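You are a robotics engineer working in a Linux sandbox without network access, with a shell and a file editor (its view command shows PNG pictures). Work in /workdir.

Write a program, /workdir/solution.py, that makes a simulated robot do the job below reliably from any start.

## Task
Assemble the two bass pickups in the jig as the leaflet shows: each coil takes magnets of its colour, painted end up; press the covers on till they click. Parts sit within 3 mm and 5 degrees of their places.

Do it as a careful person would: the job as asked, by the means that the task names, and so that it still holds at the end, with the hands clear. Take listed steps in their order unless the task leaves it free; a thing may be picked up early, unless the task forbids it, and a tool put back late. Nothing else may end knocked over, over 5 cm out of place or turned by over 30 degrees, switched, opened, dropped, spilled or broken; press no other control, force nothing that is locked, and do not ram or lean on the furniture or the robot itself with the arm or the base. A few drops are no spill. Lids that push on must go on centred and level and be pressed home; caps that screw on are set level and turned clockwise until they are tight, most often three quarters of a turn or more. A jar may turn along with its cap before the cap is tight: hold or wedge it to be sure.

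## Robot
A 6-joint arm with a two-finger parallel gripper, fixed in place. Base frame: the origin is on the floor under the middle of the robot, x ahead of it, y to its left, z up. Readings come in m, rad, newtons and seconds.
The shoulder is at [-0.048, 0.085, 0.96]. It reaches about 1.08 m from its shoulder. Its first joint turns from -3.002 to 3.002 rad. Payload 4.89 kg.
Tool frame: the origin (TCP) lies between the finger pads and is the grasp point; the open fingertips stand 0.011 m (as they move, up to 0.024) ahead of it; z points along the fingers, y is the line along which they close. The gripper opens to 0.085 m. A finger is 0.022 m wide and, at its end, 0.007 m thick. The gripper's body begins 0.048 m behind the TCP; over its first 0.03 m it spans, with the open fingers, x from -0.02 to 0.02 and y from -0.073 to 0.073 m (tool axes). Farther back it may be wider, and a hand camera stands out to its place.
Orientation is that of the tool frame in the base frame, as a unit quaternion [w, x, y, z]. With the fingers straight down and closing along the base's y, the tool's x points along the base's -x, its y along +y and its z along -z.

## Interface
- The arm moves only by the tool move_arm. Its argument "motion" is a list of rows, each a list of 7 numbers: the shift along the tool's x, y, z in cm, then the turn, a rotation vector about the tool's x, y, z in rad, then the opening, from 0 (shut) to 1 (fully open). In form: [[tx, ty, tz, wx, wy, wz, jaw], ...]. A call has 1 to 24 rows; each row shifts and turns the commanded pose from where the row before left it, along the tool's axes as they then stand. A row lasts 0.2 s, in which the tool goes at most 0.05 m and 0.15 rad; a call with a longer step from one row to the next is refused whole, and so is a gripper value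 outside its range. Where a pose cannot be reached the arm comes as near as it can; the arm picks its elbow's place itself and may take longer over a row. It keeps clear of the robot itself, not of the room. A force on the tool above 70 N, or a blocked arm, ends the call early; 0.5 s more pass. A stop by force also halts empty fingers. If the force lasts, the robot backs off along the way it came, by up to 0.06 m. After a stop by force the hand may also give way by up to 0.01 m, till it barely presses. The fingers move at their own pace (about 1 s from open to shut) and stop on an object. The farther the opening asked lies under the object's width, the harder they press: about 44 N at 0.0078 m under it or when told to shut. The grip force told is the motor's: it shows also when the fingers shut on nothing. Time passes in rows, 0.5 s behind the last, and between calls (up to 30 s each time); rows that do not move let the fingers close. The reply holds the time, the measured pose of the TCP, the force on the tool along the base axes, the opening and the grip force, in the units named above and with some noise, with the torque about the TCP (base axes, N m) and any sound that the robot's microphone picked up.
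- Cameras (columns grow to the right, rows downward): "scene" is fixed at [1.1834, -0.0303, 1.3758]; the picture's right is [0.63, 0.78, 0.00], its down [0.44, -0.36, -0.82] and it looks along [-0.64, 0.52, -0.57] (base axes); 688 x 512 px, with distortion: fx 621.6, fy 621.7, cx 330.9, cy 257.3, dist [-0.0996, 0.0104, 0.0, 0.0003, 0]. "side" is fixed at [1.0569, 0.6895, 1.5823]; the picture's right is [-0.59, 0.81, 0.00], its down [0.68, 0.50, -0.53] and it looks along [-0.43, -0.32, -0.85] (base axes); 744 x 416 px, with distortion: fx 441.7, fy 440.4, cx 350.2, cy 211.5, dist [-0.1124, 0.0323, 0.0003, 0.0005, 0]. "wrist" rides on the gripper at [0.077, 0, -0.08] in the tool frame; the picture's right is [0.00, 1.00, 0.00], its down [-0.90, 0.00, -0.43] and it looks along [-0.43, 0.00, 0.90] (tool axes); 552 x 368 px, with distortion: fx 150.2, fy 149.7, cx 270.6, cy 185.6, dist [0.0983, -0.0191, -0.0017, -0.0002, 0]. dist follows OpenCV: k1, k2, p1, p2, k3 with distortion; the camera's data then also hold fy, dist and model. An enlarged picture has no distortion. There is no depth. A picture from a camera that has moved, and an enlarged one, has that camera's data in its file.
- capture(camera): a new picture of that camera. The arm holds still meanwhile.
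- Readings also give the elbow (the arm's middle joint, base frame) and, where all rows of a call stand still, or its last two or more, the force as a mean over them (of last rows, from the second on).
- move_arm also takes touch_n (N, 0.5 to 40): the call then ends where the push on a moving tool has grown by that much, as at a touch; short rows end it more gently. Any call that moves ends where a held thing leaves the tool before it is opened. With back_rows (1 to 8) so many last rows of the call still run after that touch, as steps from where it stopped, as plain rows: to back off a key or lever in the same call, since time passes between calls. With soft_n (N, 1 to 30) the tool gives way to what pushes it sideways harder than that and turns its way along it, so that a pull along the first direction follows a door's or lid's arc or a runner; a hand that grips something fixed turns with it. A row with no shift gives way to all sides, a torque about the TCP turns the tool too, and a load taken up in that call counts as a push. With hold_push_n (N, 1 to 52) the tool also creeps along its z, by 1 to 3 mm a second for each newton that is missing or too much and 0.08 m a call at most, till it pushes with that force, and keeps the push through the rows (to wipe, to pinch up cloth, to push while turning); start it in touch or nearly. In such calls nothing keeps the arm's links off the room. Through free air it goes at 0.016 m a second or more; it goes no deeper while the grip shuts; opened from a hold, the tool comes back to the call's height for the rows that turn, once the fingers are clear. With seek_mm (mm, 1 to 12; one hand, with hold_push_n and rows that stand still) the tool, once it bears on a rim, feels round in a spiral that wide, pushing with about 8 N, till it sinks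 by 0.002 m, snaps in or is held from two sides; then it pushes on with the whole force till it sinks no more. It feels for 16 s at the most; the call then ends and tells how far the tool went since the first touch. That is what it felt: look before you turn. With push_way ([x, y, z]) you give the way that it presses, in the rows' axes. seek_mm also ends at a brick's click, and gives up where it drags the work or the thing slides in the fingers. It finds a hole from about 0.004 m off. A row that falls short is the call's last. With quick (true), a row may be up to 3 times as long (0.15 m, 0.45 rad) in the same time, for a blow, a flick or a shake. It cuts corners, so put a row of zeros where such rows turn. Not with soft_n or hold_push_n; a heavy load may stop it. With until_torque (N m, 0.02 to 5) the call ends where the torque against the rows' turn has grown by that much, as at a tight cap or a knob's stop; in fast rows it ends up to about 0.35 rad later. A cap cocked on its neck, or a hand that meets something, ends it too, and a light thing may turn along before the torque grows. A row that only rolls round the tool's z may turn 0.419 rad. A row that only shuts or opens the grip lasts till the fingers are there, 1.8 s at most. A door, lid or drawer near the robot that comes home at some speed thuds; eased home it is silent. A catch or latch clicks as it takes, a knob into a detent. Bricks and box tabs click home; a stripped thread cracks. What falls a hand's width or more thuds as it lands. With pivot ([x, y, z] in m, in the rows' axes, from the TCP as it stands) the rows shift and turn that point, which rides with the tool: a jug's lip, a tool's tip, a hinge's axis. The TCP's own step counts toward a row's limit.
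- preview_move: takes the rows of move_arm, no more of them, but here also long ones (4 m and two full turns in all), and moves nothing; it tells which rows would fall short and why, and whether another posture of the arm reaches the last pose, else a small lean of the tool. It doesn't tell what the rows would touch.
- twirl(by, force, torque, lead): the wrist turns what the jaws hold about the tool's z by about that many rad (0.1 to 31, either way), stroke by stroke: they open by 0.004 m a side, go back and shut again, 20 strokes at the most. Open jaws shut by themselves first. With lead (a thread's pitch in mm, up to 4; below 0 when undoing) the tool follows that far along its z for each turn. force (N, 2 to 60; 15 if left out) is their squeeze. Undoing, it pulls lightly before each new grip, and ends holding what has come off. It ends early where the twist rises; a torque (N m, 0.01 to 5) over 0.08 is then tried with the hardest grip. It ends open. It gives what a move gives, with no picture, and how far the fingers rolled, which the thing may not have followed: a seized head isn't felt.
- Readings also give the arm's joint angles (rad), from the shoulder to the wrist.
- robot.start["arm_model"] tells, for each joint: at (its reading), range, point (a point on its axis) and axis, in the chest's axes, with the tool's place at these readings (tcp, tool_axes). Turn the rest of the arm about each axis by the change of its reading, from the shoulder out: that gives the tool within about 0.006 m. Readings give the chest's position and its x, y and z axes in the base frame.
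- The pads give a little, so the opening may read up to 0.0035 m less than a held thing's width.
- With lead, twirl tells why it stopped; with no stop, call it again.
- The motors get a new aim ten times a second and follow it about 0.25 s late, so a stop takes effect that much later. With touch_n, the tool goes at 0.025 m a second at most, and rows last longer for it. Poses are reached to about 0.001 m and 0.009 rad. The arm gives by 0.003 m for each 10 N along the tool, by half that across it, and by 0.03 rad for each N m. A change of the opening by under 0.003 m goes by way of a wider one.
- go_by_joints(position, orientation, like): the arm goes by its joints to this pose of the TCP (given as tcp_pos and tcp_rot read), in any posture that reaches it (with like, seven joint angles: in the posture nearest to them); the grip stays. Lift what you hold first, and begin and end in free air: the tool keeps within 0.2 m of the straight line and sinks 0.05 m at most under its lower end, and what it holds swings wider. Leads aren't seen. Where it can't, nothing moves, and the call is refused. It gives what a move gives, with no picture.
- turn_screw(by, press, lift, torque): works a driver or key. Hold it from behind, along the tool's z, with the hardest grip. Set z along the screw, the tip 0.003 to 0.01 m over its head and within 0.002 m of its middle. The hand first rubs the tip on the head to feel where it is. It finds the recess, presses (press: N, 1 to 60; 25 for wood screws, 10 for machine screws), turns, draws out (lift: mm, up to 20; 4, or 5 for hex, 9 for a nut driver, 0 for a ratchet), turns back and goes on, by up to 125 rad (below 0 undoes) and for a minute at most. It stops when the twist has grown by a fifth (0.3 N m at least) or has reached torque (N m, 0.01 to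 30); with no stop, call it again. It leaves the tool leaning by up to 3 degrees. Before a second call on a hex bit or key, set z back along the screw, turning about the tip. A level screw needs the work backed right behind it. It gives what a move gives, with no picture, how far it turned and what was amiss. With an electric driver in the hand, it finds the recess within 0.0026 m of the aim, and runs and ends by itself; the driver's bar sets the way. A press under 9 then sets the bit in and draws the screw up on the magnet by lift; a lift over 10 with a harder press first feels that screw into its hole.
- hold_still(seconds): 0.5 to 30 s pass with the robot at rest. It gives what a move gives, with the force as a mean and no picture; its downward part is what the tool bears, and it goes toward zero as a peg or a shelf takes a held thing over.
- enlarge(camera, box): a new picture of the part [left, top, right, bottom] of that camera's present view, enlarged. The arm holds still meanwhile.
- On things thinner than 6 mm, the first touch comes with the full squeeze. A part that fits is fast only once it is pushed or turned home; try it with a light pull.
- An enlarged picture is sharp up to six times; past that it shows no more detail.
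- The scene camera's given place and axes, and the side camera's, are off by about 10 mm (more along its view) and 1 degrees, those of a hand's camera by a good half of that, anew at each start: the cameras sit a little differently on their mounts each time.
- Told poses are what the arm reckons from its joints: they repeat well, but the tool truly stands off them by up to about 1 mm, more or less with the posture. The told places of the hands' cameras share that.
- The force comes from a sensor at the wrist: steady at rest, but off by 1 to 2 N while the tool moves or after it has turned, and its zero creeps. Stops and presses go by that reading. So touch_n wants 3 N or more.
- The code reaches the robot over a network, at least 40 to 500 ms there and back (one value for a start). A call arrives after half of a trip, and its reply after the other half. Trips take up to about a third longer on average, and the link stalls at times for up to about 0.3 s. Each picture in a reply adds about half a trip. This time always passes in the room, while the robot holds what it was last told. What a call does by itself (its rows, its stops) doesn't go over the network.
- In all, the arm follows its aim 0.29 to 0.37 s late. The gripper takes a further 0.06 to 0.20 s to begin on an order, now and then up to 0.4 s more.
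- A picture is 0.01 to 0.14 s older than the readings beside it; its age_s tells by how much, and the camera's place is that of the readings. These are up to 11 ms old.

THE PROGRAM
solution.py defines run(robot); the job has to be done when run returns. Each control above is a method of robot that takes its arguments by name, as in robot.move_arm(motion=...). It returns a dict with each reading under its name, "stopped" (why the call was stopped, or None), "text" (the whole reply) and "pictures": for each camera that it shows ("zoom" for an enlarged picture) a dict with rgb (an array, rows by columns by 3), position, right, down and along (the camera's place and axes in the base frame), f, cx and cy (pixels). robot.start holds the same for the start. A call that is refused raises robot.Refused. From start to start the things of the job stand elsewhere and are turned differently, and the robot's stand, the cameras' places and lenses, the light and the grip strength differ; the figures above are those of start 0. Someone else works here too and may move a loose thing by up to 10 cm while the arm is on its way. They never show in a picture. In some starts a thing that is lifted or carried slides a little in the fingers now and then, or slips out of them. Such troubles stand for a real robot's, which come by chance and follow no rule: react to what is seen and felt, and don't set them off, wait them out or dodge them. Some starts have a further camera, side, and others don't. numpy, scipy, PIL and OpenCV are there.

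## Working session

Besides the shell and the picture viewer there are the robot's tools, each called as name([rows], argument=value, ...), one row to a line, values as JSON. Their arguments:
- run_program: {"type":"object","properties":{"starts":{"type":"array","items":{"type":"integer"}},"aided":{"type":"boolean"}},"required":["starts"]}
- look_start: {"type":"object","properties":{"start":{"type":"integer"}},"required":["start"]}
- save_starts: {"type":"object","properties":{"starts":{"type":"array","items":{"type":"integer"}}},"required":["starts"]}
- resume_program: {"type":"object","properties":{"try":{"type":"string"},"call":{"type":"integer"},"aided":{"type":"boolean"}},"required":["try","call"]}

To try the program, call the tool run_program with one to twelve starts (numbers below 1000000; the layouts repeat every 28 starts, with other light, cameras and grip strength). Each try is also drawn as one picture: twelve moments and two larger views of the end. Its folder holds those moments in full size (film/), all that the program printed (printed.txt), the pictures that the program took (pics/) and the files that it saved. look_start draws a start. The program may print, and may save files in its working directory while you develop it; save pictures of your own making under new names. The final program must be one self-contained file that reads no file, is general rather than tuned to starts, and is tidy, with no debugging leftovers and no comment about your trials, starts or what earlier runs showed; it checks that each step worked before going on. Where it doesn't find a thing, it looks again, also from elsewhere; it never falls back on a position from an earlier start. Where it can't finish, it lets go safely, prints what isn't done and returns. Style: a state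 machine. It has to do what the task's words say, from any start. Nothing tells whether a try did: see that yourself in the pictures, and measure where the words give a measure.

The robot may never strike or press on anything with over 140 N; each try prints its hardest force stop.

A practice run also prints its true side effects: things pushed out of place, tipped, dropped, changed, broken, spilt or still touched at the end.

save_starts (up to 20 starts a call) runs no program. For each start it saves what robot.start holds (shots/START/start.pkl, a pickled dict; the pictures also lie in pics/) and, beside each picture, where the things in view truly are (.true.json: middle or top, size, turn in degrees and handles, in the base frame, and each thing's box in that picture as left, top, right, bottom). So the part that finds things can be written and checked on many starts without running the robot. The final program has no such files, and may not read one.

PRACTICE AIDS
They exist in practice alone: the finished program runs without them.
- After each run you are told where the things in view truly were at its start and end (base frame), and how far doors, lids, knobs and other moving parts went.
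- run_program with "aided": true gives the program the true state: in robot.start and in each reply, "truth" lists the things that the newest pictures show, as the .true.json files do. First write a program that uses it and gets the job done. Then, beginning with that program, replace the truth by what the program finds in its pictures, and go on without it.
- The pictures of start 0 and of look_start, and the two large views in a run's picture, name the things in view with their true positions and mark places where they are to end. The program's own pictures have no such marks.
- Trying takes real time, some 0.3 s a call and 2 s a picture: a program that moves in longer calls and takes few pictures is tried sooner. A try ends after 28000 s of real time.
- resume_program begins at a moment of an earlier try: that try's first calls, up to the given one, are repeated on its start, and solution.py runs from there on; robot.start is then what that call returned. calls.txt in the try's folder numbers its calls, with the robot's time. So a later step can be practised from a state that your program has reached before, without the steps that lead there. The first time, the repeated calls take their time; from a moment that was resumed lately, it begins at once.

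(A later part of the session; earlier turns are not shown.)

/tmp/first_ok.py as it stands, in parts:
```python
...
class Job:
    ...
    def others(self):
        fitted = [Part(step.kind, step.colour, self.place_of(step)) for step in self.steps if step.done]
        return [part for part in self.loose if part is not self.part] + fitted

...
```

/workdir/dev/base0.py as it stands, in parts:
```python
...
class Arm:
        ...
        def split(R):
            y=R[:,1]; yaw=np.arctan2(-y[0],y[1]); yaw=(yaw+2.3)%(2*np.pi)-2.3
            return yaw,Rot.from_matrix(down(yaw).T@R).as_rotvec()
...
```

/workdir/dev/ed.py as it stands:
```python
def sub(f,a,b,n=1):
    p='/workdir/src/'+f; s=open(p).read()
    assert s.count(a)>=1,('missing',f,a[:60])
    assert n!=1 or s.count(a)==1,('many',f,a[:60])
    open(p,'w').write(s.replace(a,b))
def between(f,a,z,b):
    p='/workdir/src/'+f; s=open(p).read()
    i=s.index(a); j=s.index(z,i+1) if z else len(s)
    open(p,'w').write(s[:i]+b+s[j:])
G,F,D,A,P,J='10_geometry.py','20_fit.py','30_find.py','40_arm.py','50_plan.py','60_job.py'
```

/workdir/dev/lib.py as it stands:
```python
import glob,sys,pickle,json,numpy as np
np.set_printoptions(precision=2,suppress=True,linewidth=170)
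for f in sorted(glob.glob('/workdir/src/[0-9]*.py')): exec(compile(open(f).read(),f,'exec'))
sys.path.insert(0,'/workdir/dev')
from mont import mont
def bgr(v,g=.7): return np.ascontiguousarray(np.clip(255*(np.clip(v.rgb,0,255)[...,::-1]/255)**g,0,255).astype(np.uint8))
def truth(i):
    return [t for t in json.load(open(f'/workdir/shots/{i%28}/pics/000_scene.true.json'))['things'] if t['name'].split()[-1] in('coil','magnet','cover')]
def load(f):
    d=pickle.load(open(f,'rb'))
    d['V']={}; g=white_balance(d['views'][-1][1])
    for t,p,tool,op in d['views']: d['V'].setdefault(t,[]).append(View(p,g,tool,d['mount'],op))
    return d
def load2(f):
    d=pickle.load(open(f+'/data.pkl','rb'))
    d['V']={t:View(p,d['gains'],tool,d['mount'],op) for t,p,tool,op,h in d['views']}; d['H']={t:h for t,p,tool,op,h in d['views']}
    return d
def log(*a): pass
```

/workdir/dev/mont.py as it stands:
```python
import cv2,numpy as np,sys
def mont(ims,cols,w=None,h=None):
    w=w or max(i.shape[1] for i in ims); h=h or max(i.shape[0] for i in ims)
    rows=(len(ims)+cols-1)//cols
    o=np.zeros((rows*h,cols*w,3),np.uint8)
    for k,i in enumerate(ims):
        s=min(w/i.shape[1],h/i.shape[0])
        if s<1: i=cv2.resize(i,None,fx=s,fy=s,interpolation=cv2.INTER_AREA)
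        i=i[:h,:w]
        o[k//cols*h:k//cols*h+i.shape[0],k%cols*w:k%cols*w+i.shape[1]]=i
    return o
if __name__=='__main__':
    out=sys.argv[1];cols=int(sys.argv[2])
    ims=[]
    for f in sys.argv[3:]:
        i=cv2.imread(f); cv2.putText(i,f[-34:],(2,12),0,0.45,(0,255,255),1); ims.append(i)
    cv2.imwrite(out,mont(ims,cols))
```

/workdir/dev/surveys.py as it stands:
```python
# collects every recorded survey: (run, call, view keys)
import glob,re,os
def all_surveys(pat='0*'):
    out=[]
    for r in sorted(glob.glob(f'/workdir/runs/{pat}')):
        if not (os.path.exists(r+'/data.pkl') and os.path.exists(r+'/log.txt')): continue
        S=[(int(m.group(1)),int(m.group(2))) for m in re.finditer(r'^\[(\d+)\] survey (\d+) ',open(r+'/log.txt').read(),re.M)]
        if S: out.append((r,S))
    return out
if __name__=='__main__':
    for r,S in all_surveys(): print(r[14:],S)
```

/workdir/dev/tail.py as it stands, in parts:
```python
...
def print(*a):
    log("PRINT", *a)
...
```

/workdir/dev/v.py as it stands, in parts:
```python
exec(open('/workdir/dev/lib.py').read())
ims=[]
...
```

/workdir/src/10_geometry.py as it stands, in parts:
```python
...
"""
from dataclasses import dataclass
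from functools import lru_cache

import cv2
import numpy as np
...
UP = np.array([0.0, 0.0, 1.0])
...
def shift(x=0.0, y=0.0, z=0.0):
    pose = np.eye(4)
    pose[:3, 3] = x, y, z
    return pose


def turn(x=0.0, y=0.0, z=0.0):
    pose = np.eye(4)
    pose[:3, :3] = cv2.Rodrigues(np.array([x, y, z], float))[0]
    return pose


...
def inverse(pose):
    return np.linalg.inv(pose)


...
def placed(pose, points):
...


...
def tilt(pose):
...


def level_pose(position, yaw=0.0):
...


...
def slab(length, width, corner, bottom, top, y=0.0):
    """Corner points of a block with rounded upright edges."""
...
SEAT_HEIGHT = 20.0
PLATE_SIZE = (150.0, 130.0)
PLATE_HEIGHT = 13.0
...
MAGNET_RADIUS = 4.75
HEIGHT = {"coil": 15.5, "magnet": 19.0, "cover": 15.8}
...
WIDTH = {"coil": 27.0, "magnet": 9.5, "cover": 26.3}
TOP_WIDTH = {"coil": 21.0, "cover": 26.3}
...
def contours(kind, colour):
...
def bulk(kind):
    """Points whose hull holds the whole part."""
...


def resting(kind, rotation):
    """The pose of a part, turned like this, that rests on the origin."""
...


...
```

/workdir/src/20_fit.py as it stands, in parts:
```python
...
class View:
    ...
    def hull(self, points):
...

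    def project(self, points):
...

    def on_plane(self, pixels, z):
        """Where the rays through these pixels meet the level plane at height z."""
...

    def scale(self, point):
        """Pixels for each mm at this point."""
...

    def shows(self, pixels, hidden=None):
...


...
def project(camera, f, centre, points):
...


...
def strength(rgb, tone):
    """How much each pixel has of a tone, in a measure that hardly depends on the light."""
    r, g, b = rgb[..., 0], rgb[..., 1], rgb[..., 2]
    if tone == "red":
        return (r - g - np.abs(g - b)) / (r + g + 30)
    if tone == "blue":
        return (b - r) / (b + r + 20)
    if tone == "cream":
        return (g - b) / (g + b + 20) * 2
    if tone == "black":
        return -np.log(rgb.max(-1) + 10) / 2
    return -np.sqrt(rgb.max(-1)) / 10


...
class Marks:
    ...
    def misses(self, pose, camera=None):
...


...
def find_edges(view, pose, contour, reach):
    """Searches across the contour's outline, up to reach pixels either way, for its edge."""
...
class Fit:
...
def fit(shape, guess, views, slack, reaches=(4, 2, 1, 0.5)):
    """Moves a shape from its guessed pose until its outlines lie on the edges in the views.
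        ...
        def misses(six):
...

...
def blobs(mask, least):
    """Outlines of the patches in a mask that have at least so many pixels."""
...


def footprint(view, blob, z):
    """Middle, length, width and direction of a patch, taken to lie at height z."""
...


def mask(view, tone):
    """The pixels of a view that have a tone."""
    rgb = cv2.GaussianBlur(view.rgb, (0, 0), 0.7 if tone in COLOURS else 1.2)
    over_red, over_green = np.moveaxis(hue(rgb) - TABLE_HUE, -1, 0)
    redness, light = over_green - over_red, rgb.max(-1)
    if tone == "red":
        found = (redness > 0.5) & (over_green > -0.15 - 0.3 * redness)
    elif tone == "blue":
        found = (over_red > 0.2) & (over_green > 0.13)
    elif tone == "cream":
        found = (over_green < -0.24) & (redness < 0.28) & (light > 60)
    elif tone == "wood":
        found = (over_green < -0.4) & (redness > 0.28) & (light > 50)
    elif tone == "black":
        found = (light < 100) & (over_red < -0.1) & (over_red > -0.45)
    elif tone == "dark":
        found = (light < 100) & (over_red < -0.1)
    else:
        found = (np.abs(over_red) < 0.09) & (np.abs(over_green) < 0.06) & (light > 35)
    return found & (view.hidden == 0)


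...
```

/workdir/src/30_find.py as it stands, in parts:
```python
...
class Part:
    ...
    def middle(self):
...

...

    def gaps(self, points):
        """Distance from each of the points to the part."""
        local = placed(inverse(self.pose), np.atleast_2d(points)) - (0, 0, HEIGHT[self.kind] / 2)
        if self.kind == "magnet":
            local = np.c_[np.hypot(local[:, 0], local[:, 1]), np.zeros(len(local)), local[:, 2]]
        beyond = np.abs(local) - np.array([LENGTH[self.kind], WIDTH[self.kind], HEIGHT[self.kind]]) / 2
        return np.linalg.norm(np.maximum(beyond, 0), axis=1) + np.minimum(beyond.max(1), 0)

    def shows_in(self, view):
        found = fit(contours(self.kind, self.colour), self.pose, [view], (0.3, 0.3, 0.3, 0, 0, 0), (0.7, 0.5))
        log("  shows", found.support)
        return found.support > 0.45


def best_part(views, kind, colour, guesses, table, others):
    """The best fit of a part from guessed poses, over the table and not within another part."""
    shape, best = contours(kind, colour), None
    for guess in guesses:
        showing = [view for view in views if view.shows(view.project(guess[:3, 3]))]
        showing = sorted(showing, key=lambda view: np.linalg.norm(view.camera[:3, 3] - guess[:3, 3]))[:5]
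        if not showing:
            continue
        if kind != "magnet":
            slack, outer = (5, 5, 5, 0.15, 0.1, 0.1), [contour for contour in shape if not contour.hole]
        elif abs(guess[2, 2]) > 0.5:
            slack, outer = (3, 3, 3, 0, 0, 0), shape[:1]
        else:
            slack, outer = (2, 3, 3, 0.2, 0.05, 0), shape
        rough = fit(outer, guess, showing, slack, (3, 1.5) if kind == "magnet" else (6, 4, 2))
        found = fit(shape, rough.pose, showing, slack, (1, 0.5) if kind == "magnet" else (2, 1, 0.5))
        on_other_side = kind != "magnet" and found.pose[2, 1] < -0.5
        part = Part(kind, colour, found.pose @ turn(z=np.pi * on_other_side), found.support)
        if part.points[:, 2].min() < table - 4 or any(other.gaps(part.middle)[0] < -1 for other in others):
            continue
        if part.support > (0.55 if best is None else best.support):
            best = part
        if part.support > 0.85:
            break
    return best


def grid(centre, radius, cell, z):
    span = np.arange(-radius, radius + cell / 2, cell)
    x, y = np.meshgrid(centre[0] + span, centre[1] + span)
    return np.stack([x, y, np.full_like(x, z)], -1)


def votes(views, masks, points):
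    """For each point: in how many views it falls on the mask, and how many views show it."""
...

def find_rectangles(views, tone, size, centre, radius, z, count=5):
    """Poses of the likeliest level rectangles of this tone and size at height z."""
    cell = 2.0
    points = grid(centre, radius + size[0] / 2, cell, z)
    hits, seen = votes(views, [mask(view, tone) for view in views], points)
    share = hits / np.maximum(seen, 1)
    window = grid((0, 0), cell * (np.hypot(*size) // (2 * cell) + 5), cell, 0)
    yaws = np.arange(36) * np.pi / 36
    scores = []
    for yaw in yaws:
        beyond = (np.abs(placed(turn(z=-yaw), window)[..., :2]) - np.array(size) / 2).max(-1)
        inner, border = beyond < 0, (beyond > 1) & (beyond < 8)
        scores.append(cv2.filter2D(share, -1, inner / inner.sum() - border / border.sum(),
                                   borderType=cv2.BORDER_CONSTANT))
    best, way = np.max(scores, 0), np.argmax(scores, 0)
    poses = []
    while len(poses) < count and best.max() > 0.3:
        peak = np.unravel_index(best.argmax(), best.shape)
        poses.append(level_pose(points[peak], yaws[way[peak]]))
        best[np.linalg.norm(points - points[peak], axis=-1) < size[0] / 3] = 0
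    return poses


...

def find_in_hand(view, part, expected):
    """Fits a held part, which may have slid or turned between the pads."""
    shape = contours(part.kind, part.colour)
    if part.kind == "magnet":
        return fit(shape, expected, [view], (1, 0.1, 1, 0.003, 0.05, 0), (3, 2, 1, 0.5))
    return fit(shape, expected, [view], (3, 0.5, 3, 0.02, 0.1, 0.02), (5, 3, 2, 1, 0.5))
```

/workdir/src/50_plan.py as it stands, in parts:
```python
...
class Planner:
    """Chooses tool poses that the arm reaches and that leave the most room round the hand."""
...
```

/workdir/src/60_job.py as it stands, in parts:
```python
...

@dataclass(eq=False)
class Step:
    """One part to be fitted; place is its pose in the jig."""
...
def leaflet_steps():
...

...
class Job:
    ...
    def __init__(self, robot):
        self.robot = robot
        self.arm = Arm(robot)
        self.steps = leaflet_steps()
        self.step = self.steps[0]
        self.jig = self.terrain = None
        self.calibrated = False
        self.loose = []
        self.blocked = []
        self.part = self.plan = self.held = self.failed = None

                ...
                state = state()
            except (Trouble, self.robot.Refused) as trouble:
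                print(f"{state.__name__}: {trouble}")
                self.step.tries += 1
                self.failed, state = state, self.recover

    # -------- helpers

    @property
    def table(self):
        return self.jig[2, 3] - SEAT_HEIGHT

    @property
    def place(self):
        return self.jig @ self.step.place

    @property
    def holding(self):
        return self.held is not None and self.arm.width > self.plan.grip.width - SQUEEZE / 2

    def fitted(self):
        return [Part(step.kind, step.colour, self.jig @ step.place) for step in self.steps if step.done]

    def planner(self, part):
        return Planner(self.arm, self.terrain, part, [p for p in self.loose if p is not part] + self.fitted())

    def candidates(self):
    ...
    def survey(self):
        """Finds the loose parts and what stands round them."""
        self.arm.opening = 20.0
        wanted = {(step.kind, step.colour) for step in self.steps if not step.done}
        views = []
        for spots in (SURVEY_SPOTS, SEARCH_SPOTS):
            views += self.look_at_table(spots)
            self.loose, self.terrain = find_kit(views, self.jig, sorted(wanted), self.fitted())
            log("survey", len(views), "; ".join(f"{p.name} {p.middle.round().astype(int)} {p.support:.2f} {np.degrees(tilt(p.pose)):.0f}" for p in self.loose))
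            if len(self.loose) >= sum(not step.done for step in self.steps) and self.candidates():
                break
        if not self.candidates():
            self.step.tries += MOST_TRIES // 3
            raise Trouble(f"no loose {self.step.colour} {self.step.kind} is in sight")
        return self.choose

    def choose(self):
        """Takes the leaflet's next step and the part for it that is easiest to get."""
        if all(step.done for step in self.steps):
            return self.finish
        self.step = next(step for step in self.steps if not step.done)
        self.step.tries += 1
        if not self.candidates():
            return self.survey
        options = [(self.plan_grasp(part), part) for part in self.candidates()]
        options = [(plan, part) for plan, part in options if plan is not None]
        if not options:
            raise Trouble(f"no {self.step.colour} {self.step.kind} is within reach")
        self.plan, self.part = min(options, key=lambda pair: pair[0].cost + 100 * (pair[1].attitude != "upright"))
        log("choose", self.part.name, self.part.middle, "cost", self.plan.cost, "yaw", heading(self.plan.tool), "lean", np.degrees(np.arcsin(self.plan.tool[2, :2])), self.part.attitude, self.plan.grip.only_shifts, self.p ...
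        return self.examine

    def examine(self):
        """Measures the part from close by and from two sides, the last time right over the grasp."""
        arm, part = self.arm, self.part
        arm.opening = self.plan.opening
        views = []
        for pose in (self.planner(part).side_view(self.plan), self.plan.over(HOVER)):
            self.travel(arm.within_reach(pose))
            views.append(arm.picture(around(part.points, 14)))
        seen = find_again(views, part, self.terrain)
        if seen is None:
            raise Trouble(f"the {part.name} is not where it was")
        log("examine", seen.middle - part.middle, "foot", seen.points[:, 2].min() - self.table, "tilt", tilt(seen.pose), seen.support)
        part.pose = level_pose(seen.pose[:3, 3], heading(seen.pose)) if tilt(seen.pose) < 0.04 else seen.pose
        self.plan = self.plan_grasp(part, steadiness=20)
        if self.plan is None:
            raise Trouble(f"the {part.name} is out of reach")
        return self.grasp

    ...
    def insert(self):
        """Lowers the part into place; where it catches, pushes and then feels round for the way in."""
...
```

View /tmp/m.png

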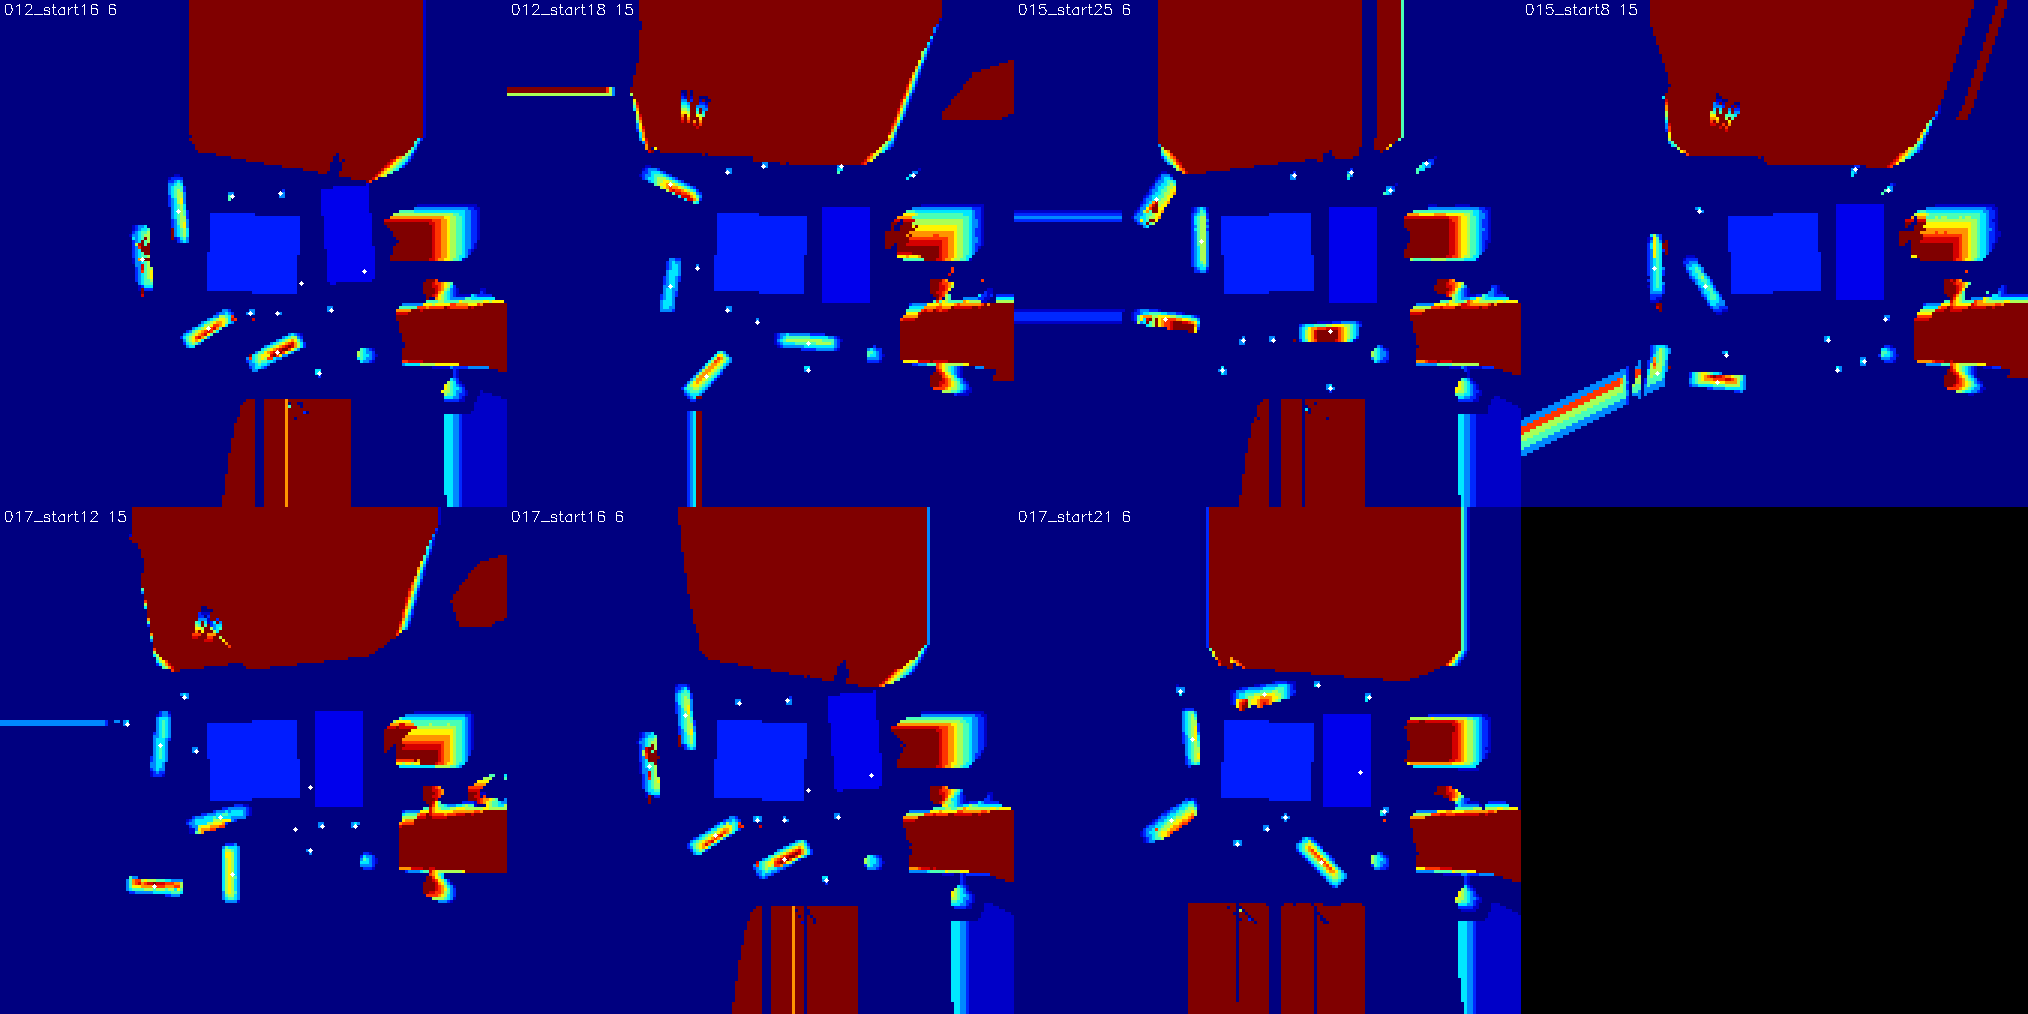

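```bash
cd /workdir && python - <<'E'
import sys; sys.path.insert(0,'dev')
from ed import *
sub(G,'from functools import lru_cache\n','from functools import lru_cache\nfrom itertools import islice\n')
sub(F,'''        return (g - b) / (g + b + 20) * 2
''','''        return (g - b) / (g + b + 20) * 2 + g / 1200
''')
sub(F,'''(over_green < -0.24) & (redness < 0.28) & (light > 60)''','''(over_green < np.interp(light, (200, 250), (-0.24, -0.11))) & (redness < 0.28) & (light > 60)''')
sub(D,'''    def gaps(self, points):''','''    @property
    def shape(self):
        """The contours to look for; of a standing magnet, whose foot may be in a hole, only the cap."""
        shape = contours(self.kind, self.colour)
        return shape[:1] if (self.kind, self.attitude) == ("magnet", "upright") else shape

    def gaps(self, points):''')
sub(D,'fit(contours(self.kind, self.colour), self.pose, [view]','fit(self.shape, self.pose, [view]')
between(D,'def best_part','def grid','')
between(D,'def find_rectangles','def find_in_hand','''def find_rectangles(views, tone, size, centre, radius, z):
    """Poses of level rectangles of this tone and size at height z, the likeliest first."""
    cell = 2.0
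    points = grid(centre, radius + size[0] / 2, cell, z)
    hits, seen = votes(views, [mask(view, tone) for view in views], points)
    share = hits / np.maximum(seen, 1)
    window = grid((0, 0), cell * (np.hypot(*size) // (2 * cell) + 5), cell, 0)
    yaws = np.arange(36) * np.pi / 36
    scores = []
    for yaw in yaws:
        beyond = (np.abs(placed(turn(z=-yaw), window)[..., :2]) - np.array(size) / 2).max(-1)
        inner, border = beyond < 0, (beyond > 1) & (beyond < 8)
        scores.append(cv2.filter2D(share, -1, inner / inner.sum() - border / border.sum(),
                                   borderType=cv2.BORDER_CONSTANT))
    best, way = np.max(scores, 0), np.argmax(scores, 0)
    while best.max() > 0.3:
        peak = np.unravel_index(best.argmax(), best.shape)
        yield level_pose(points[peak], yaws[way[peak]])
        cv2.circle(best, (int(peak[1]), int(peak[0])), int(size[0] / 3 / cell), 0, cv2.FILLED)


RACK_SIZE, RACK_HEIGHT = (160.0, 80.0), 9.0


class Terrain:
    """Heights of whatever stands round the jig, apart from the given parts.

    Space is free where some view sees the table through it.
    """
    CELL, RADIUS = 5.0, 420.0

    def __init__(self, views, jig, parts):
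        self.table = jig[2, 3] - SEAT_HEIGHT
        self.points = grid(jig[:2, 3], self.RADIUS, self.CELL, self.table)
        boards = [(jig @ shift(z=-SEAT_HEIGHT), PLATE_SIZE, PLATE_HEIGHT)]
        for rack in islice(find_rectangles(views, "wood", RACK_SIZE, jig[:2, 3], 260, self.table + RACK_HEIGHT), 1):
            boards.append((rack @ shift(z=-RACK_HEIGHT), RACK_SIZE, RACK_HEIGHT))
        known = [part.points for part in parts]
        known += [placed(pose, slab(size[0] + 4, size[1] + 4, 1, 0, height)) for pose, size, height in boards]
        clear = []
        for view in views:
            marked = cv2.morphologyEx(mask(view, "table").astype(np.uint8), cv2.MORPH_OPEN, np.ones((4, 4)))
            for points in known:
                cv2.fillConvexPoly(marked, view.hull(points), 1)
            clear.append(cv2.morphologyEx(marked, cv2.MORPH_CLOSE, np.ones((9, 9))))
        self.height = np.zeros(self.points.shape[:2])
        for level in np.arange(2.0, 140, 8):
            hits, seen = votes(views, clear, self.points + level * UP)
            stands_on_something = self.height > level - 5
            self.height[(hits < 0.5) & (stands_on_something | ((seen > 1) & (level < 70)))] = level + 4
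        for pose, size, height in boards:
            within = (np.abs(placed(inverse(pose), self.points)[..., :2]) < np.array(size) / 2).all(-1)
            self.height[within] = np.maximum(self.height[within], height)
        ground = ndimage.binary_opening(votes(views, clear, self.points)[0] > 0.5, iterations=2)
        self.bare = ndimage.binary_opening(ground & (self.height == 0), iterations=2)
        self.near_ground = ndimage.distance_transform_edt(~ground) * self.CELL < 28
        self.extend_past_table()

    def extend_past_table(self):
        """Beyond what is seen of the table, takes things to be no higher than just within it."""
        if self.bare.any():
            corners = cv2.convexHull(cv2.findNonZero(self.bare.astype(np.uint8)))
            top = cv2.fillConvexPoly(np.zeros(self.bare.shape, np.uint8), corners, 1)
            beyond = ~ndimage.binary_erosion(top, iterations=5)
            nearest = ndimage.distance_transform_edt(beyond, return_distances=False, return_indices=True)
            self.height = np.minimum(self.height, self.height[tuple(nearest)])

    def cells(self, points):
        """Rows and columns of the map below these points."""
        cells = ((points[..., :2] - self.points[0, 0, :2]) / self.CELL).round().astype(int)
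        cells = np.clip(cells, 0, len(self.height) - 1)
        return cells[..., 1], cells[..., 0]

    def under(self, points):
        """The terrain's height over the table below each point."""
        return self.height[self.cells(points)]

    def on_open_ground(self, point):
        """False for a spot off the table or within something large, such as a drawing on the leaflet."""
        return self.near_ground[self.cells(point)]


@dataclass
class Search:
    """Looks for parts round a centre; known are those already accounted for, doubted the past mistakes."""
    views: list
    terrain: Terrain
    centre: np.ndarray
    radius: float
    known: tuple = ()
    doubted: tuple = ()

    def fitted_to(self, guess):
        """The part moved from a guessed pose on to the edges in the nearest views."""
        views = [view for view in self.views if view.shows(view.project(guess.middle))]
        views = sorted(views, key=lambda view: np.linalg.norm(view.camera[:3, 3] - guess.middle))[:5]
        if not views:
            return None
        if guess.kind != "magnet":
            slack, reaches = (5, 5, 5, 0.15, 0.1, 0.1), (6, 4, 2)
        else:
            slack, reaches = (2, 3, 3, 0.2, 0.05, 0) if guess.attitude == "lying" else (3, 3, 3, 0, 0, 0), (3, 1.5)
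        rough = fit([contour for contour in guess.shape if not contour.hole], guess.pose, views, slack, reaches)
        found = fit(guess.shape, rough.pose, views, slack, (reaches[-1], 1, 0.5))
        on_other_side = guess.kind != "magnet" and found.pose[2, 1] < -0.5
        return Part(guess.kind, guess.colour, found.pose @ turn(z=np.pi * on_other_side), found.support)

    def best(self, kind, colour, poses):
        """The best fit from these guessed poses that lies over the table and not within another part."""
        best = None
        rivals = [other for other in self.known if (other.kind == "magnet") == (kind == "magnet")]
        for part in filter(None, (self.fitted_to(Part(kind, colour, pose)) for pose in poses)):
            if part.points[:, 2].min() < self.terrain.table - 4 or any(r.gaps(part.middle)[0] < -1 for r in rivals):
                continue
            part.support -= 0.1 * sum(other.name == part.name and other.attitude == part.attitude
                                      and other.gaps(part.middle)[0] < 0 for other in self.doubted)
            if part.support > (0.55 if best is None else best.support):
                best = part
            if part.support > SURE:
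                break
        return best

    def rectangles(self, tone, size, height):
        tops = find_rectangles(self.views, tone, size, self.centre, self.radius, self.terrain.table + height)
        return islice((top for top in tops if self.terrain.on_open_ground(top[:3, 3])), 5)

    def flat_guesses(self, kind, colour):
        """Poses that a coil or cover may have which lies on the table, its holes up."""
        for top in self.rectangles(colour, (90, TOP_WIDTH[kind]), HEIGHT[kind]):
            yield top @ shift(z=-HEIGHT[kind])

    def tumbled_guesses(self, kind, colour):
        """Poses that a coil or cover may have after a fall: turned over, or lying on something."""
        for height in (HEIGHT[kind], 24, 34, 44, 54):
            for tone in (colour, "dark") if kind == "coil" else (colour,):
                for top in self.rectangles(tone, (96, 22), height):
                    if all(np.linalg.norm(other.middle[:2] - top[:2, 3]) > 12 or other.middle[2] < top[2, 3] - 15
                           for other in self.known):
                        for eighths in (0, 4, 2, -2, 1, -1, 3, -3):
                            pose = resting(kind, turn(x=eighths * np.pi / 4))
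                            yield top @ shift(z=-min(placed(pose, bulk(kind))[:, 2].max(), height)) @ pose

    def caps(self, colour):
        """Places at which several views agree on a patch of paint as small as a magnet's end."""
        views, table, spots = self.views, self.terrain.table, []
        for view in views:
            patches = [b for b in blobs(mask(view, colour), 6) if 3.5 < footprint(view, b, table + 15)[1] < 22]
            spots.append(np.array([cv2.minAreaRect(b.astype(np.float32))[0] for b in patches]).reshape(-1, 2))
        caps = []
        for view, own in zip(views, spots):
            for spot in own:
                ray = np.linspace(view.on_plane(spot, table)[0], view.on_plane(spot, table + 60)[0], 61)
                gaps = [np.linalg.norm(other.project(ray)[:, None] - theirs, axis=2).min(1) / other.scale(ray[15])
                        for other, theirs in zip(views, spots) if len(theirs)]
                agreement = np.maximum(1 - (np.array(gaps) / 3.5) ** 2, 0).sum(0)
                cap = ray[agreement.argmax()]
                if agreement.max() > 1.4 and np.linalg.norm(cap[:2] - self.centre[:2]) < self.radius:
                    caps.append((agreement.max(), cap))
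        kept = []
        for _, cap in sorted(caps, key=lambda pair: -pair[0]):
            if all(np.linalg.norm((cap - other) * (1, 1, 0.3)) > 7 for other in kept):
                kept.append(cap)
        return filter(self.terrain.on_open_ground, kept)

    def magnet_guesses(self, cap):
        """Poses that a magnet may have whose painted end is seen here."""
        table, body = self.terrain.table, contours("magnet", "any")[1]
        views = [view for view in self.views if view.shows(view.project(cap))]

        def edges(pose):
            marks = [find_edges(view, pose, body, 2 * view.scale(cap)) for view in views]
            return sum((np.abs(m.misses(pose)) < 1.2 * m.view.scale(cap)).sum() for m in marks)

        if cap[2] > table + 9:
            yield shift(*cap) @ shift(z=-17)
        lying = shift(*cap[:2], max(cap[2], table + MAGNET_RADIUS))
        yield from sorted((lying @ turn(z=yaw) @ turn(y=np.pi / 2) @ shift(z=-17) for yaw in np.arange(24) * np.pi / 12),
                          key=edges, reverse=True)[:3]
        yield shift(*cap) @ turn(y=np.pi) @ shift(z=-17)

    def magnets(self, colour):
        found = []
        for cap in self.caps(colour):
            magnet = replace(self, known=(*self.known, *found)).best("magnet", colour, self.magnet_guesses(cap))
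            if magnet is not None:
                found.append(magnet)
        return found


def find_kit(views, jig, wanted, fitted, doubted):
    """The loose parts of the wanted kinds and colours, and the terrain round them."""
    search = Search(views, Terrain(views, jig, fitted), jig[:3, 3], 400, tuple(fitted), tuple(doubted))
    flat = {(kind, colour): search.best(kind, colour, search.flat_guesses(kind, colour))
            for kind, colour in wanted if kind != "magnet"}
    search.known += tuple(part for part in flat.values() if part is not None and part.support > SURE - 0.1)
    for sort, part in flat.items():
        if part not in search.known:
            found = filter(None, (part, search.best(*sort, search.tumbled_guesses(*sort))))
            search.known += tuple(sorted(found, key=lambda seen: seen.support)[-1:])
    for colour in (colour for kind, colour in wanted if kind == "magnet"):
        search.known += tuple(search.magnets(colour))
    return list(search.known[len(fitted):]), Terrain(views, jig, search.known)


def find_again(views, part, terrain):
    """The part as all these views show it near its last known pose, or None."""
    search = Search(views, terrain, part.middle, 20)
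    found = [search.best(part.kind, part.colour, [part.pose])]
    if part.kind == "magnet":
        found += search.magnets(part.colour)
    elif found[0] is None or found[0].support < SURE:
        turned_over = part.pose @ shift(z=HEIGHT[part.kind]) @ turn(y=np.pi)
        found.append(search.best(part.kind, part.colour, [turned_over, *search.flat_guesses(part.kind, part.colour)]))
    found = [seen for seen in filter(None, found) if np.linalg.norm(seen.middle - part.middle) < 14]
    return next((seen for seen in sorted(found, key=lambda seen: -seen.support)
                 if all(seen.shows_in(view) for view in views)), None)


''')
sub(D,'''@dataclass(eq=False)
class Part:''','''SURE = 0.85


@dataclass(eq=False)
class Part:
    """A part of the kit; support tells how much of its outline the pictures bear out."""''')
sub(G,'from dataclasses import dataclass','from dataclasses import dataclass, replace')
sub(J,'sorted(wanted), self.fitted())','sorted(wanted), self.fitted(), self.doubted)')
sub(J,'''            if len(self.loose) >= sum(not step.done for step in self.steps) and self.candidates():
''','''            sure = sum(part.support > SURE - 0.15 for part in self.loose)
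            if sure >= sum(not step.done for step in self.steps) and self.candidates():
''')
sub(J,'''        self.blocked = []
''','''        self.doubted = []
        self.blocked = []
''')
sub(J,'''        if seen is None:
''','''        if seen is None:
            self.doubted.append(part)
            self.blocked.append(self.plan.tool)
''')
sub(J,'''        self.plan, self.part = min(options, key=lambda pair: pair[0].cost + 100 * (pair[1].attitude != "upright"))
''','''        self.plan, self.part = min(options, key=lambda pair: pair[0].cost + 100 * (tilt(pair[1].pose) - pair[1].support))
''')
E
cat > dev/bench.py <<'E'
exec(open('/workdir/dev/lib.py').read())
import time
from surveys import all_surveys
pat=sys.argv[1] if len(sys.argv)>1 else '0*'
ims=[]
for r,S in all_surveys(pat):
    d=load2(r); n=int(r.split('start')[1]); ks=sorted(d['V'])
    for call,cnt in [s for s in S if s[0]<57]:
        V=[d['V'][k] for k in ks if k<=call][-cnt:]
        t0=time.time(); L,T=find_kit(V,d['jig'],sorted({(s.kind,s.colour) for s in leaflet_steps()}),[],[]); dt=time.time()-t0
        tr=truth(n); miss=[]; extra=list(L); sup={}
        for t in tr:
            w=t['name'].split(); c=np.array(t['centre'])*1000
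            m=[p for p in extra if p.name==w[0]+' '+w[-1] and np.linalg.norm(p.middle-c)<5]
            if m: extra.remove(m[0]); sup.setdefault(m[0].kind if m[0].attitude=='upright' else m[0].attitude,[]).append(m[0].support)
            else: miss.append((t['name'],c.round().tolist()))
        print(r[14:],cnt,f'{dt:.1f}s',{k:round(float(min(v)),2) for k,v in sup.items()},'MISS' if miss else '',miss or '','EXTRA' if extra else '',[f'{p.name} {p.middle.round()} {p.support:.2f} {p.attitude}' for p in extra] or '')
        if len(ims)<12 and (cnt==15 or n in (21,16,25,10,5)):
            im=cv2.applyColorMap(np.clip(T.height*3,0,255).astype(np.uint8),cv2.COLORMAP_JET); im[T.bare]=(60,60,60); im=cv2.resize(im,None,fx=2,fy=2,interpolation=0)
            im=im[::-1].copy(); cv2.putText(im,f'{r[14:]} {cnt}',(3,14),0,.5,(255,255,255)); ims.append(im)
if ims: cv2.imwrite('/tmp/m.png',mont(ims,4))
E
python dev/bench.py
```

```text
012_start1 6 4.5s {'coil': 0.97, 'magnet': 0.81, 'cover': 0.83}   EXTRA ['red magnet [621. 692. 786.] 0.64 inverted', 'red magnet [687. 696. 768.] 0.76 upright', 'red magnet [702. 691. 771.] 0.80 lying']
012_start16 6 4.1s {'coil': 0.98, 'magnet': 0.91, 'cover': 0.88}   EXTRA ['red magnet [860. 623. 776.] 0.58 lying', 'red magnet [884. 620. 775.] 0.57 lying', 'red magnet [841. 634. 780.] 0.78 inverted']
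012_start18 6 3.2s {'coil': 0.93, 'magnet': 0.98, 'cover': 0.9} MISS [('red pole magnet', [749.0, 650.0, 750.0])] EXTRA ['red magnet [734. 699. 774.] 0.96 lying', 'red magnet [721. 701. 772.] 0.73 lying', 'red magnet [795. 699. 773.] 1.00 lying']
012_start18 15 6.1s {'coil': 0.98, 'magnet': 0.97, 'cover': 0.88}   EXTRA ['red magnet [789. 698. 774.] 0.57 lying', 'red magnet [799. 706. 776.] 0.70 lying']
012_start27 6 4.2s {'coil': 1.0, 'magnet': 0.93, 'lying': 0.88, 'cover': 0.99}   EXTRA ['blue magnet [452. 524. 747.] 0.61 upright']
015_start1 6 4.1s {'coil': 1.0, 'magnet': 0.94, 'cover': 1.0}   EXTRA ['red magnet [622. 692. 784.] 0.85 inverted', 'red magnet [672. 692. 784.] 0.88 inverted', 'red magnet [793. 492. 758.] 0.67 inverted', 'red magnet [681. 697. 777.] 0.90 lying', 'red magnet [666. 694. 776.] 0.83 lying', 'red magnet [643. 694. 769.] 0.78 upright', 'red magnet [703. 690. 773.] 0.71 lying']
015_start2 6 3.9s {'coil': 1.0, 'magnet': 0.96, 'cover': 0.94}   EXTRA ['red magnet [570. 587. 792.] 0.71 inverted', 'red magnet [722. 579. 776.] 0.81 lying', 'red magnet [712. 572. 775.] 0.62 lying', 'red magnet [668. 574. 775.] 0.65 lying']
015_start25 6 3.7s {'coil': 0.99, 'magnet': 0.98, 'cover': 0.99}    
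015_start27 6 5.4s {'coil': 1.0, 'magnet': 0.88, 'lying': 0.88, 'cover': 0.99}    
015_start3 6 4.2s {'coil': 1.0, 'magnet': 0.97, 'cover': 0.84}    
015_start5 6 4.0s {'coil': 1.0, 'magnet': 0.98, 'cover': 0.88}   EXTRA ['red magnet [830. 594. 771.] 0.83 lying', 'red magnet [789. 596. 770.] 0.93 upright', 'red magnet [774. 596. 769.] 1.00 upright', 'red magnet [840. 593. 766.] 0.57 upright']
015_start7 6 4.8s {'coil': 0.92, 'magnet': 0.91, 'cover': 0.99}   EXTRA ['red magnet [560. 635. 787.] 0.61 inverted', 'red magnet [573. 628. 775.] 0.66 lying', 'red magnet [488. 641. 778.] 0.94 upright', 'red magnet [641. 635. 777.] 0.79 lying', 'red magnet [624. 631. 783.] 0.62 inverted', 'red magnet [764. 447. 750.] 0.69 inverted']
015_start8 6 3.8s {'coil': 0.99, 'magnet': 1.0, 'cover': 0.99} MISS [('blue pole magnet', [748.0, 643.0, 750.0])] EXTRA ['red magnet [730. 694. 774.] 0.58 lying']
015_start8 15 8.4s {'coil': 0.99, 'magnet': 0.97, 'cover': 0.92}   EXTRA ['red magnet [740. 694. 782.] 0.76 inverted', 'red magnet [767. 697. 778.] 0.56 lying', 'red magnet [782. 697. 778.] 0.57 lying', 'red magnet [818. 689. 777.] 0.63 lying']
017_start10 6 3.9s {'coil': 1.0, 'magnet': 0.91, 'cover': 0.96}   EXTRA ['red magnet [548. 595. 777.] 0.84 upright', 'red magnet [520. 591. 786.] 0.70 lying']
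017_start12 6 4.3s {'coil': 0.92, 'magnet': 0.97, 'cover': 0.81}   EXTRA ['red magnet [485. 700. 773.] 0.75 upright']
017_start12 15 8.1s {'coil': 0.89, 'magnet': 0.97, 'cover': 0.85}   EXTRA ['red magnet [726. 719. 775.] 0.57 lying', 'red magnet [771. 726. 775.] 0.60 lying', 'red magnet [741. 721. 775.] 0.55 lying', 'red magnet [705. 717. 776.] 0.60 lying', 'red magnet [757. 731. 775.] 0.62 lying', 'red magnet [483. 696. 786.] 0.75 inverted', 'red magnet [783. 729. 774.] 0.73 lying']
017_start16 6 4.1s {'coil': 1.0, 'magnet': 0.94, 'cover': 0.89}   EXTRA ['red magnet [877. 622. 776.] 0.63 lying', 'red magnet [861. 624. 776.] 0.58 lying', 'red magnet [888. 621. 775.] 0.59 lying', 'red magnet [840. 633. 781.] 0.68 inverted']
017_start18 6 4.1s {'coil': 0.96, 'magnet': 0.98, 'cover': 0.9}   EXTRA ['red magnet [721. 701. 773.] 0.76 lying', 'red magnet [798. 700. 773.] 1.00 lying']
017_start21 6 4.3s {'coil': 0.99, 'magnet': 0.96, 'cover': 0.85}   EXTRA ['red magnet [735. 683. 789.] 0.58 inverted']
017_start27 6 4.5s {'coil': 0.99, 'magnet': 0.83, 'lying': 0.88, 'cover': 0.98}    
```

View /tmp/m.png

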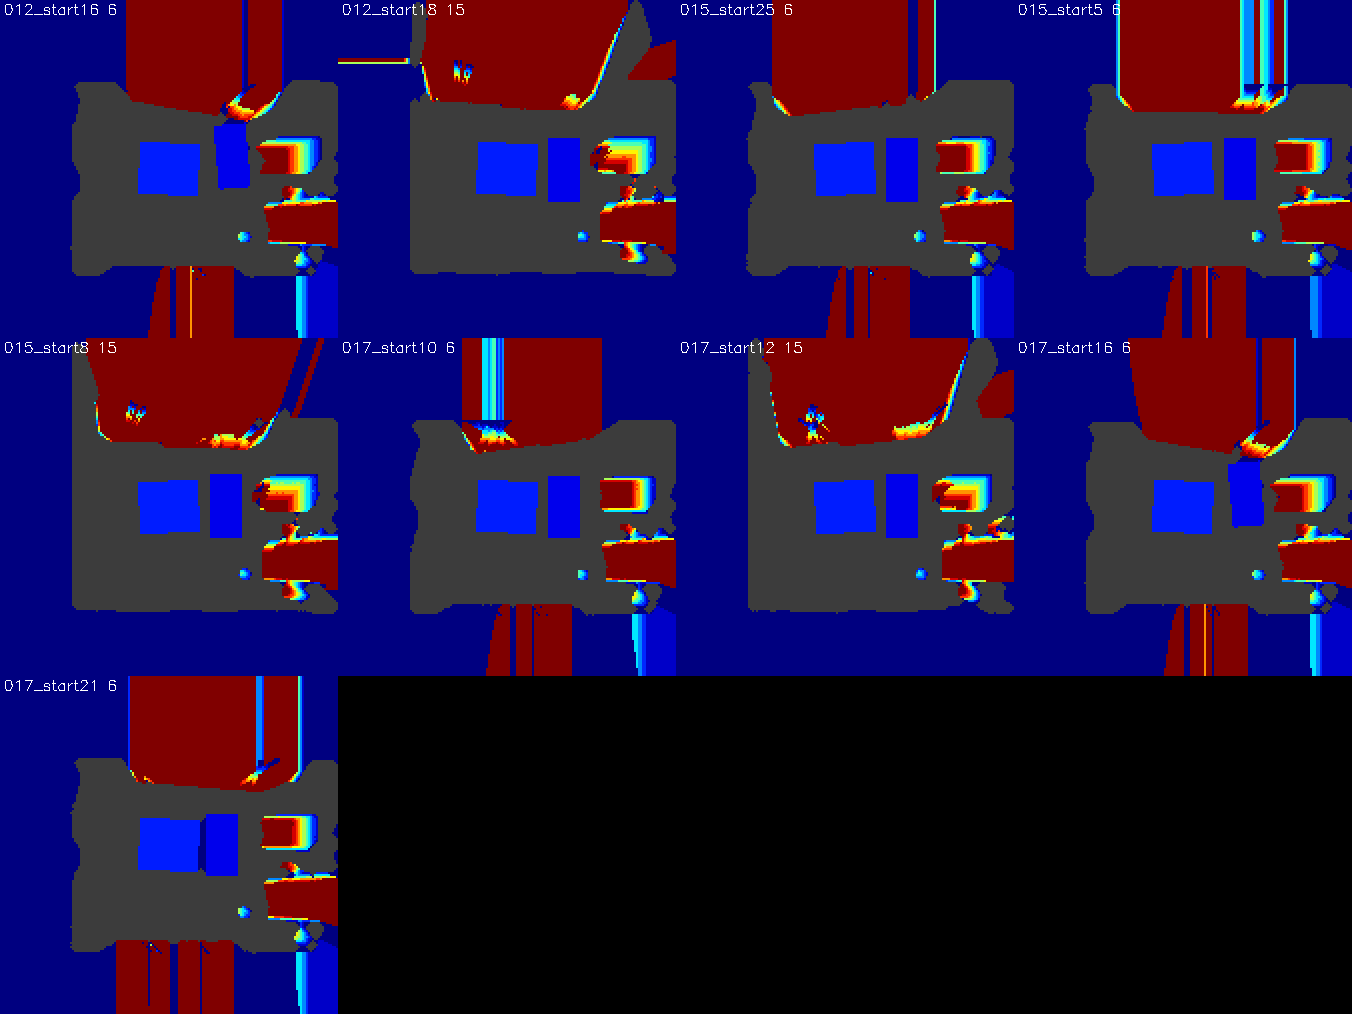

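```bash
cd /workdir && python - <<'E'
import sys; sys.path.insert(0,'dev')
from ed import *
sub(D,'''        for pose, size, height in boards:
            within = (np.abs(placed(inverse(pose), self.points)[..., :2]) < np.array(size) / 2).all(-1)
            self.height[within] = np.maximum(self.height[within], height)
''','''        self.boards = np.max([height * (np.abs(placed(inverse(pose), self.points)[..., :2]) * 2 < size).all(-1)
                              for pose, size, height in boards], 0)
        self.height = np.maximum(self.height, self.boards)
''')
between(D,'    def best(self','            part.support -=','''    def is_possible(self, part):
        """Whether the part rests on the table, the jig, the rack or another part, and is not within its like."""
        if any(other.gaps(part.middle)[0] < -1 for other in self.known
               if (other.kind == "magnet") == (part.kind == "magnet")):
            return False
        foot = part.points[:, 2].min() - self.terrain.table
        on_part = any(other.gaps(part.middle)[0] < WIDTH[part.kind] + 4 for other in self.known)
        return foot > -4 and (on_part or foot < self.terrain.boards[self.terrain.cells(part.points)].max() + 10)

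    def best(self, kind, colour, poses):
        """The best possible fit from these guessed poses, or None."""
        best = None
        fits = filter(None, (self.fitted_to(Part(kind, colour, pose)) for pose in poses))
        for part in filter(self.is_possible, fits):
''')
sub(D,'''def find_again(views, part, terrain):''','''def find_again(views, part, terrain, others):''')
sub(D,'Search(views, terrain, part.middle, 20)','Search(views, terrain, part.middle, 20, tuple(others))')
sub(J,'''    def planner(self, part):
        return Planner(self.arm, self.terrain, part, [p for p in self.loose if p is not part] + self.fitted())
''','''    def others(self, part):
        return [other for other in self.loose if other is not part] + self.fitted()

    def planner(self, part):
        return Planner(self.arm, self.terrain, part, self.others(part))
''')
sub(J,'find_again(views, part, self.terrain)','find_again(views, part, self.terrain, self.others(part))')
E
python dev/bench.py; cat > /tmp/t.py <<'E'
exec(open('/workdir/dev/lib.py').read())
import time
d=load2('/workdir/runs/012_start18'); ks=sorted(d['V']); jig=d['jig']
st=leaflet_steps()
for call,cnt in [(129,6),(147,15),(165,6),(201,6)]:
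    V=[d['V'][k] for k in ks if k<=call][-cnt:]
    t0=time.time(); L,T=find_kit(V,jig,sorted({(s.kind,s.colour) for s in st[1:]}),[Part('coil','blue',jig@st[0].place)],[])
    print(round(time.time()-t0,1),len(L),[f'{p.name} {p.middle.round()} {p.support:.2f} {np.degrees(tilt(p.pose)):.0f}' for p in L if p.attitude!='upright'])
E
python /tmp/t.py
```

```text
012_start1 6 4.5s {'coil': 0.97, 'magnet': 0.81, 'cover': 0.83}    
012_start16 6 3.9s {'coil': 0.98, 'magnet': 0.91, 'cover': 0.88}    
012_start18 6 4.1s {'coil': 0.93, 'magnet': 0.98, 'cover': 0.9} MISS [('red pole magnet', [749.0, 650.0, 750.0])]  
012_start18 15 6.1s {'coil': 0.98, 'magnet': 0.97, 'cover': 0.88}    
012_start27 6 3.7s {'coil': 1.0, 'magnet': 0.93, 'lying': 0.88, 'cover': 0.99}   EXTRA ['blue magnet [452. 524. 747.] 0.61 upright']
015_start1 6 4.1s {'coil': 1.0, 'magnet': 0.94, 'cover': 1.0}   EXTRA ['red magnet [793. 492. 758.] 0.67 inverted']
015_start2 6 3.9s {'coil': 1.0, 'magnet': 0.96, 'cover': 0.94}    
015_start25 6 3.5s {'coil': 0.99, 'magnet': 0.98, 'cover': 0.99}    
015_start27 6 4.2s {'coil': 1.0, 'magnet': 0.88, 'lying': 0.88, 'cover': 0.99}    
015_start3 6 3.5s {'coil': 1.0, 'magnet': 0.97, 'cover': 0.84}    
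015_start5 6 3.6s {'coil': 1.0, 'magnet': 0.98, 'cover': 0.88}    
015_start7 6 4.2s {'coil': 0.92, 'magnet': 0.91, 'cover': 0.99}   EXTRA ['red magnet [764. 447. 750.] 0.69 inverted']
015_start8 6 3.4s {'coil': 0.99, 'magnet': 1.0, 'cover': 0.99} MISS [('blue pole magnet', [748.0, 643.0, 750.0])]  
015_start8 15 6.4s {'coil': 0.99, 'magnet': 0.97, 'cover': 0.92}    
017_start10 6 3.4s {'coil': 1.0, 'magnet': 0.91, 'cover': 0.96}    
017_start12 6 4.1s {'coil': 0.92, 'magnet': 0.97, 'cover': 0.81}    
017_start12 15 7.0s {'coil': 0.89, 'magnet': 0.97, 'cover': 0.85}    
017_start16 6 4.3s {'coil': 1.0, 'magnet': 0.94, 'cover': 0.89}    
017_start18 6 5.2s {'coil': 0.96, 'magnet': 0.98, 'cover': 0.9}    
017_start21 6 5.4s {'coil': 0.99, 'magnet': 0.96, 'cover': 0.85}    
017_start27 6 5.5s {'coil': 0.99, 'magnet': 0.83, 'lying': 0.88, 'cover': 0.98}    
10.1 12 ['red coil [634. 382. 746.] 0.86 180', 'blue magnet [558. 540. 762.] 0.59 180', 'red magnet [598. 371. 745.] 0.65 90']
38.2 11 ['red coil [634. 382. 746.] 0.84 179', 'red magnet [597. 372. 745.] 0.74 92']
8.6 14 ['red coil [771. 707. 756.] 0.88 127', 'blue magnet [558. 541. 764.] 0.56 180', 'red magnet [591. 372. 745.] 0.72 91', 'red magnet [796. 699. 773.] 0.93 91']
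8.0 11 ['red coil [634. 381. 746.] 0.87 179', 'red magnet [597. 371. 744.] 0.78 91']
```

```bash
cd /workdir && cat > /tmp/t.py <<'E'
exec(open('/workdir/dev/lib.py').read())
d=load2('/workdir/runs/012_start18'); ks=sorted(d['V']); jig=d['jig']
V=[d['V'][k] for k in ks if k<=183][-15:]
ims=[]
for v in V:
    p=v.project(np.array([600,372,745.]))
    if v.shows(p):
        im=cv2.getRectSubPix(bgr(v),(100,80),tuple(map(float,p))); ims.append(cv2.resize(im,None,fx=3,fy=3,interpolation=cv2.INTER_CUBIC))
cv2.imwrite('/tmp/m.png',mont(ims,4))
E
python /tmp/t.py
```

```text
(no output)
```

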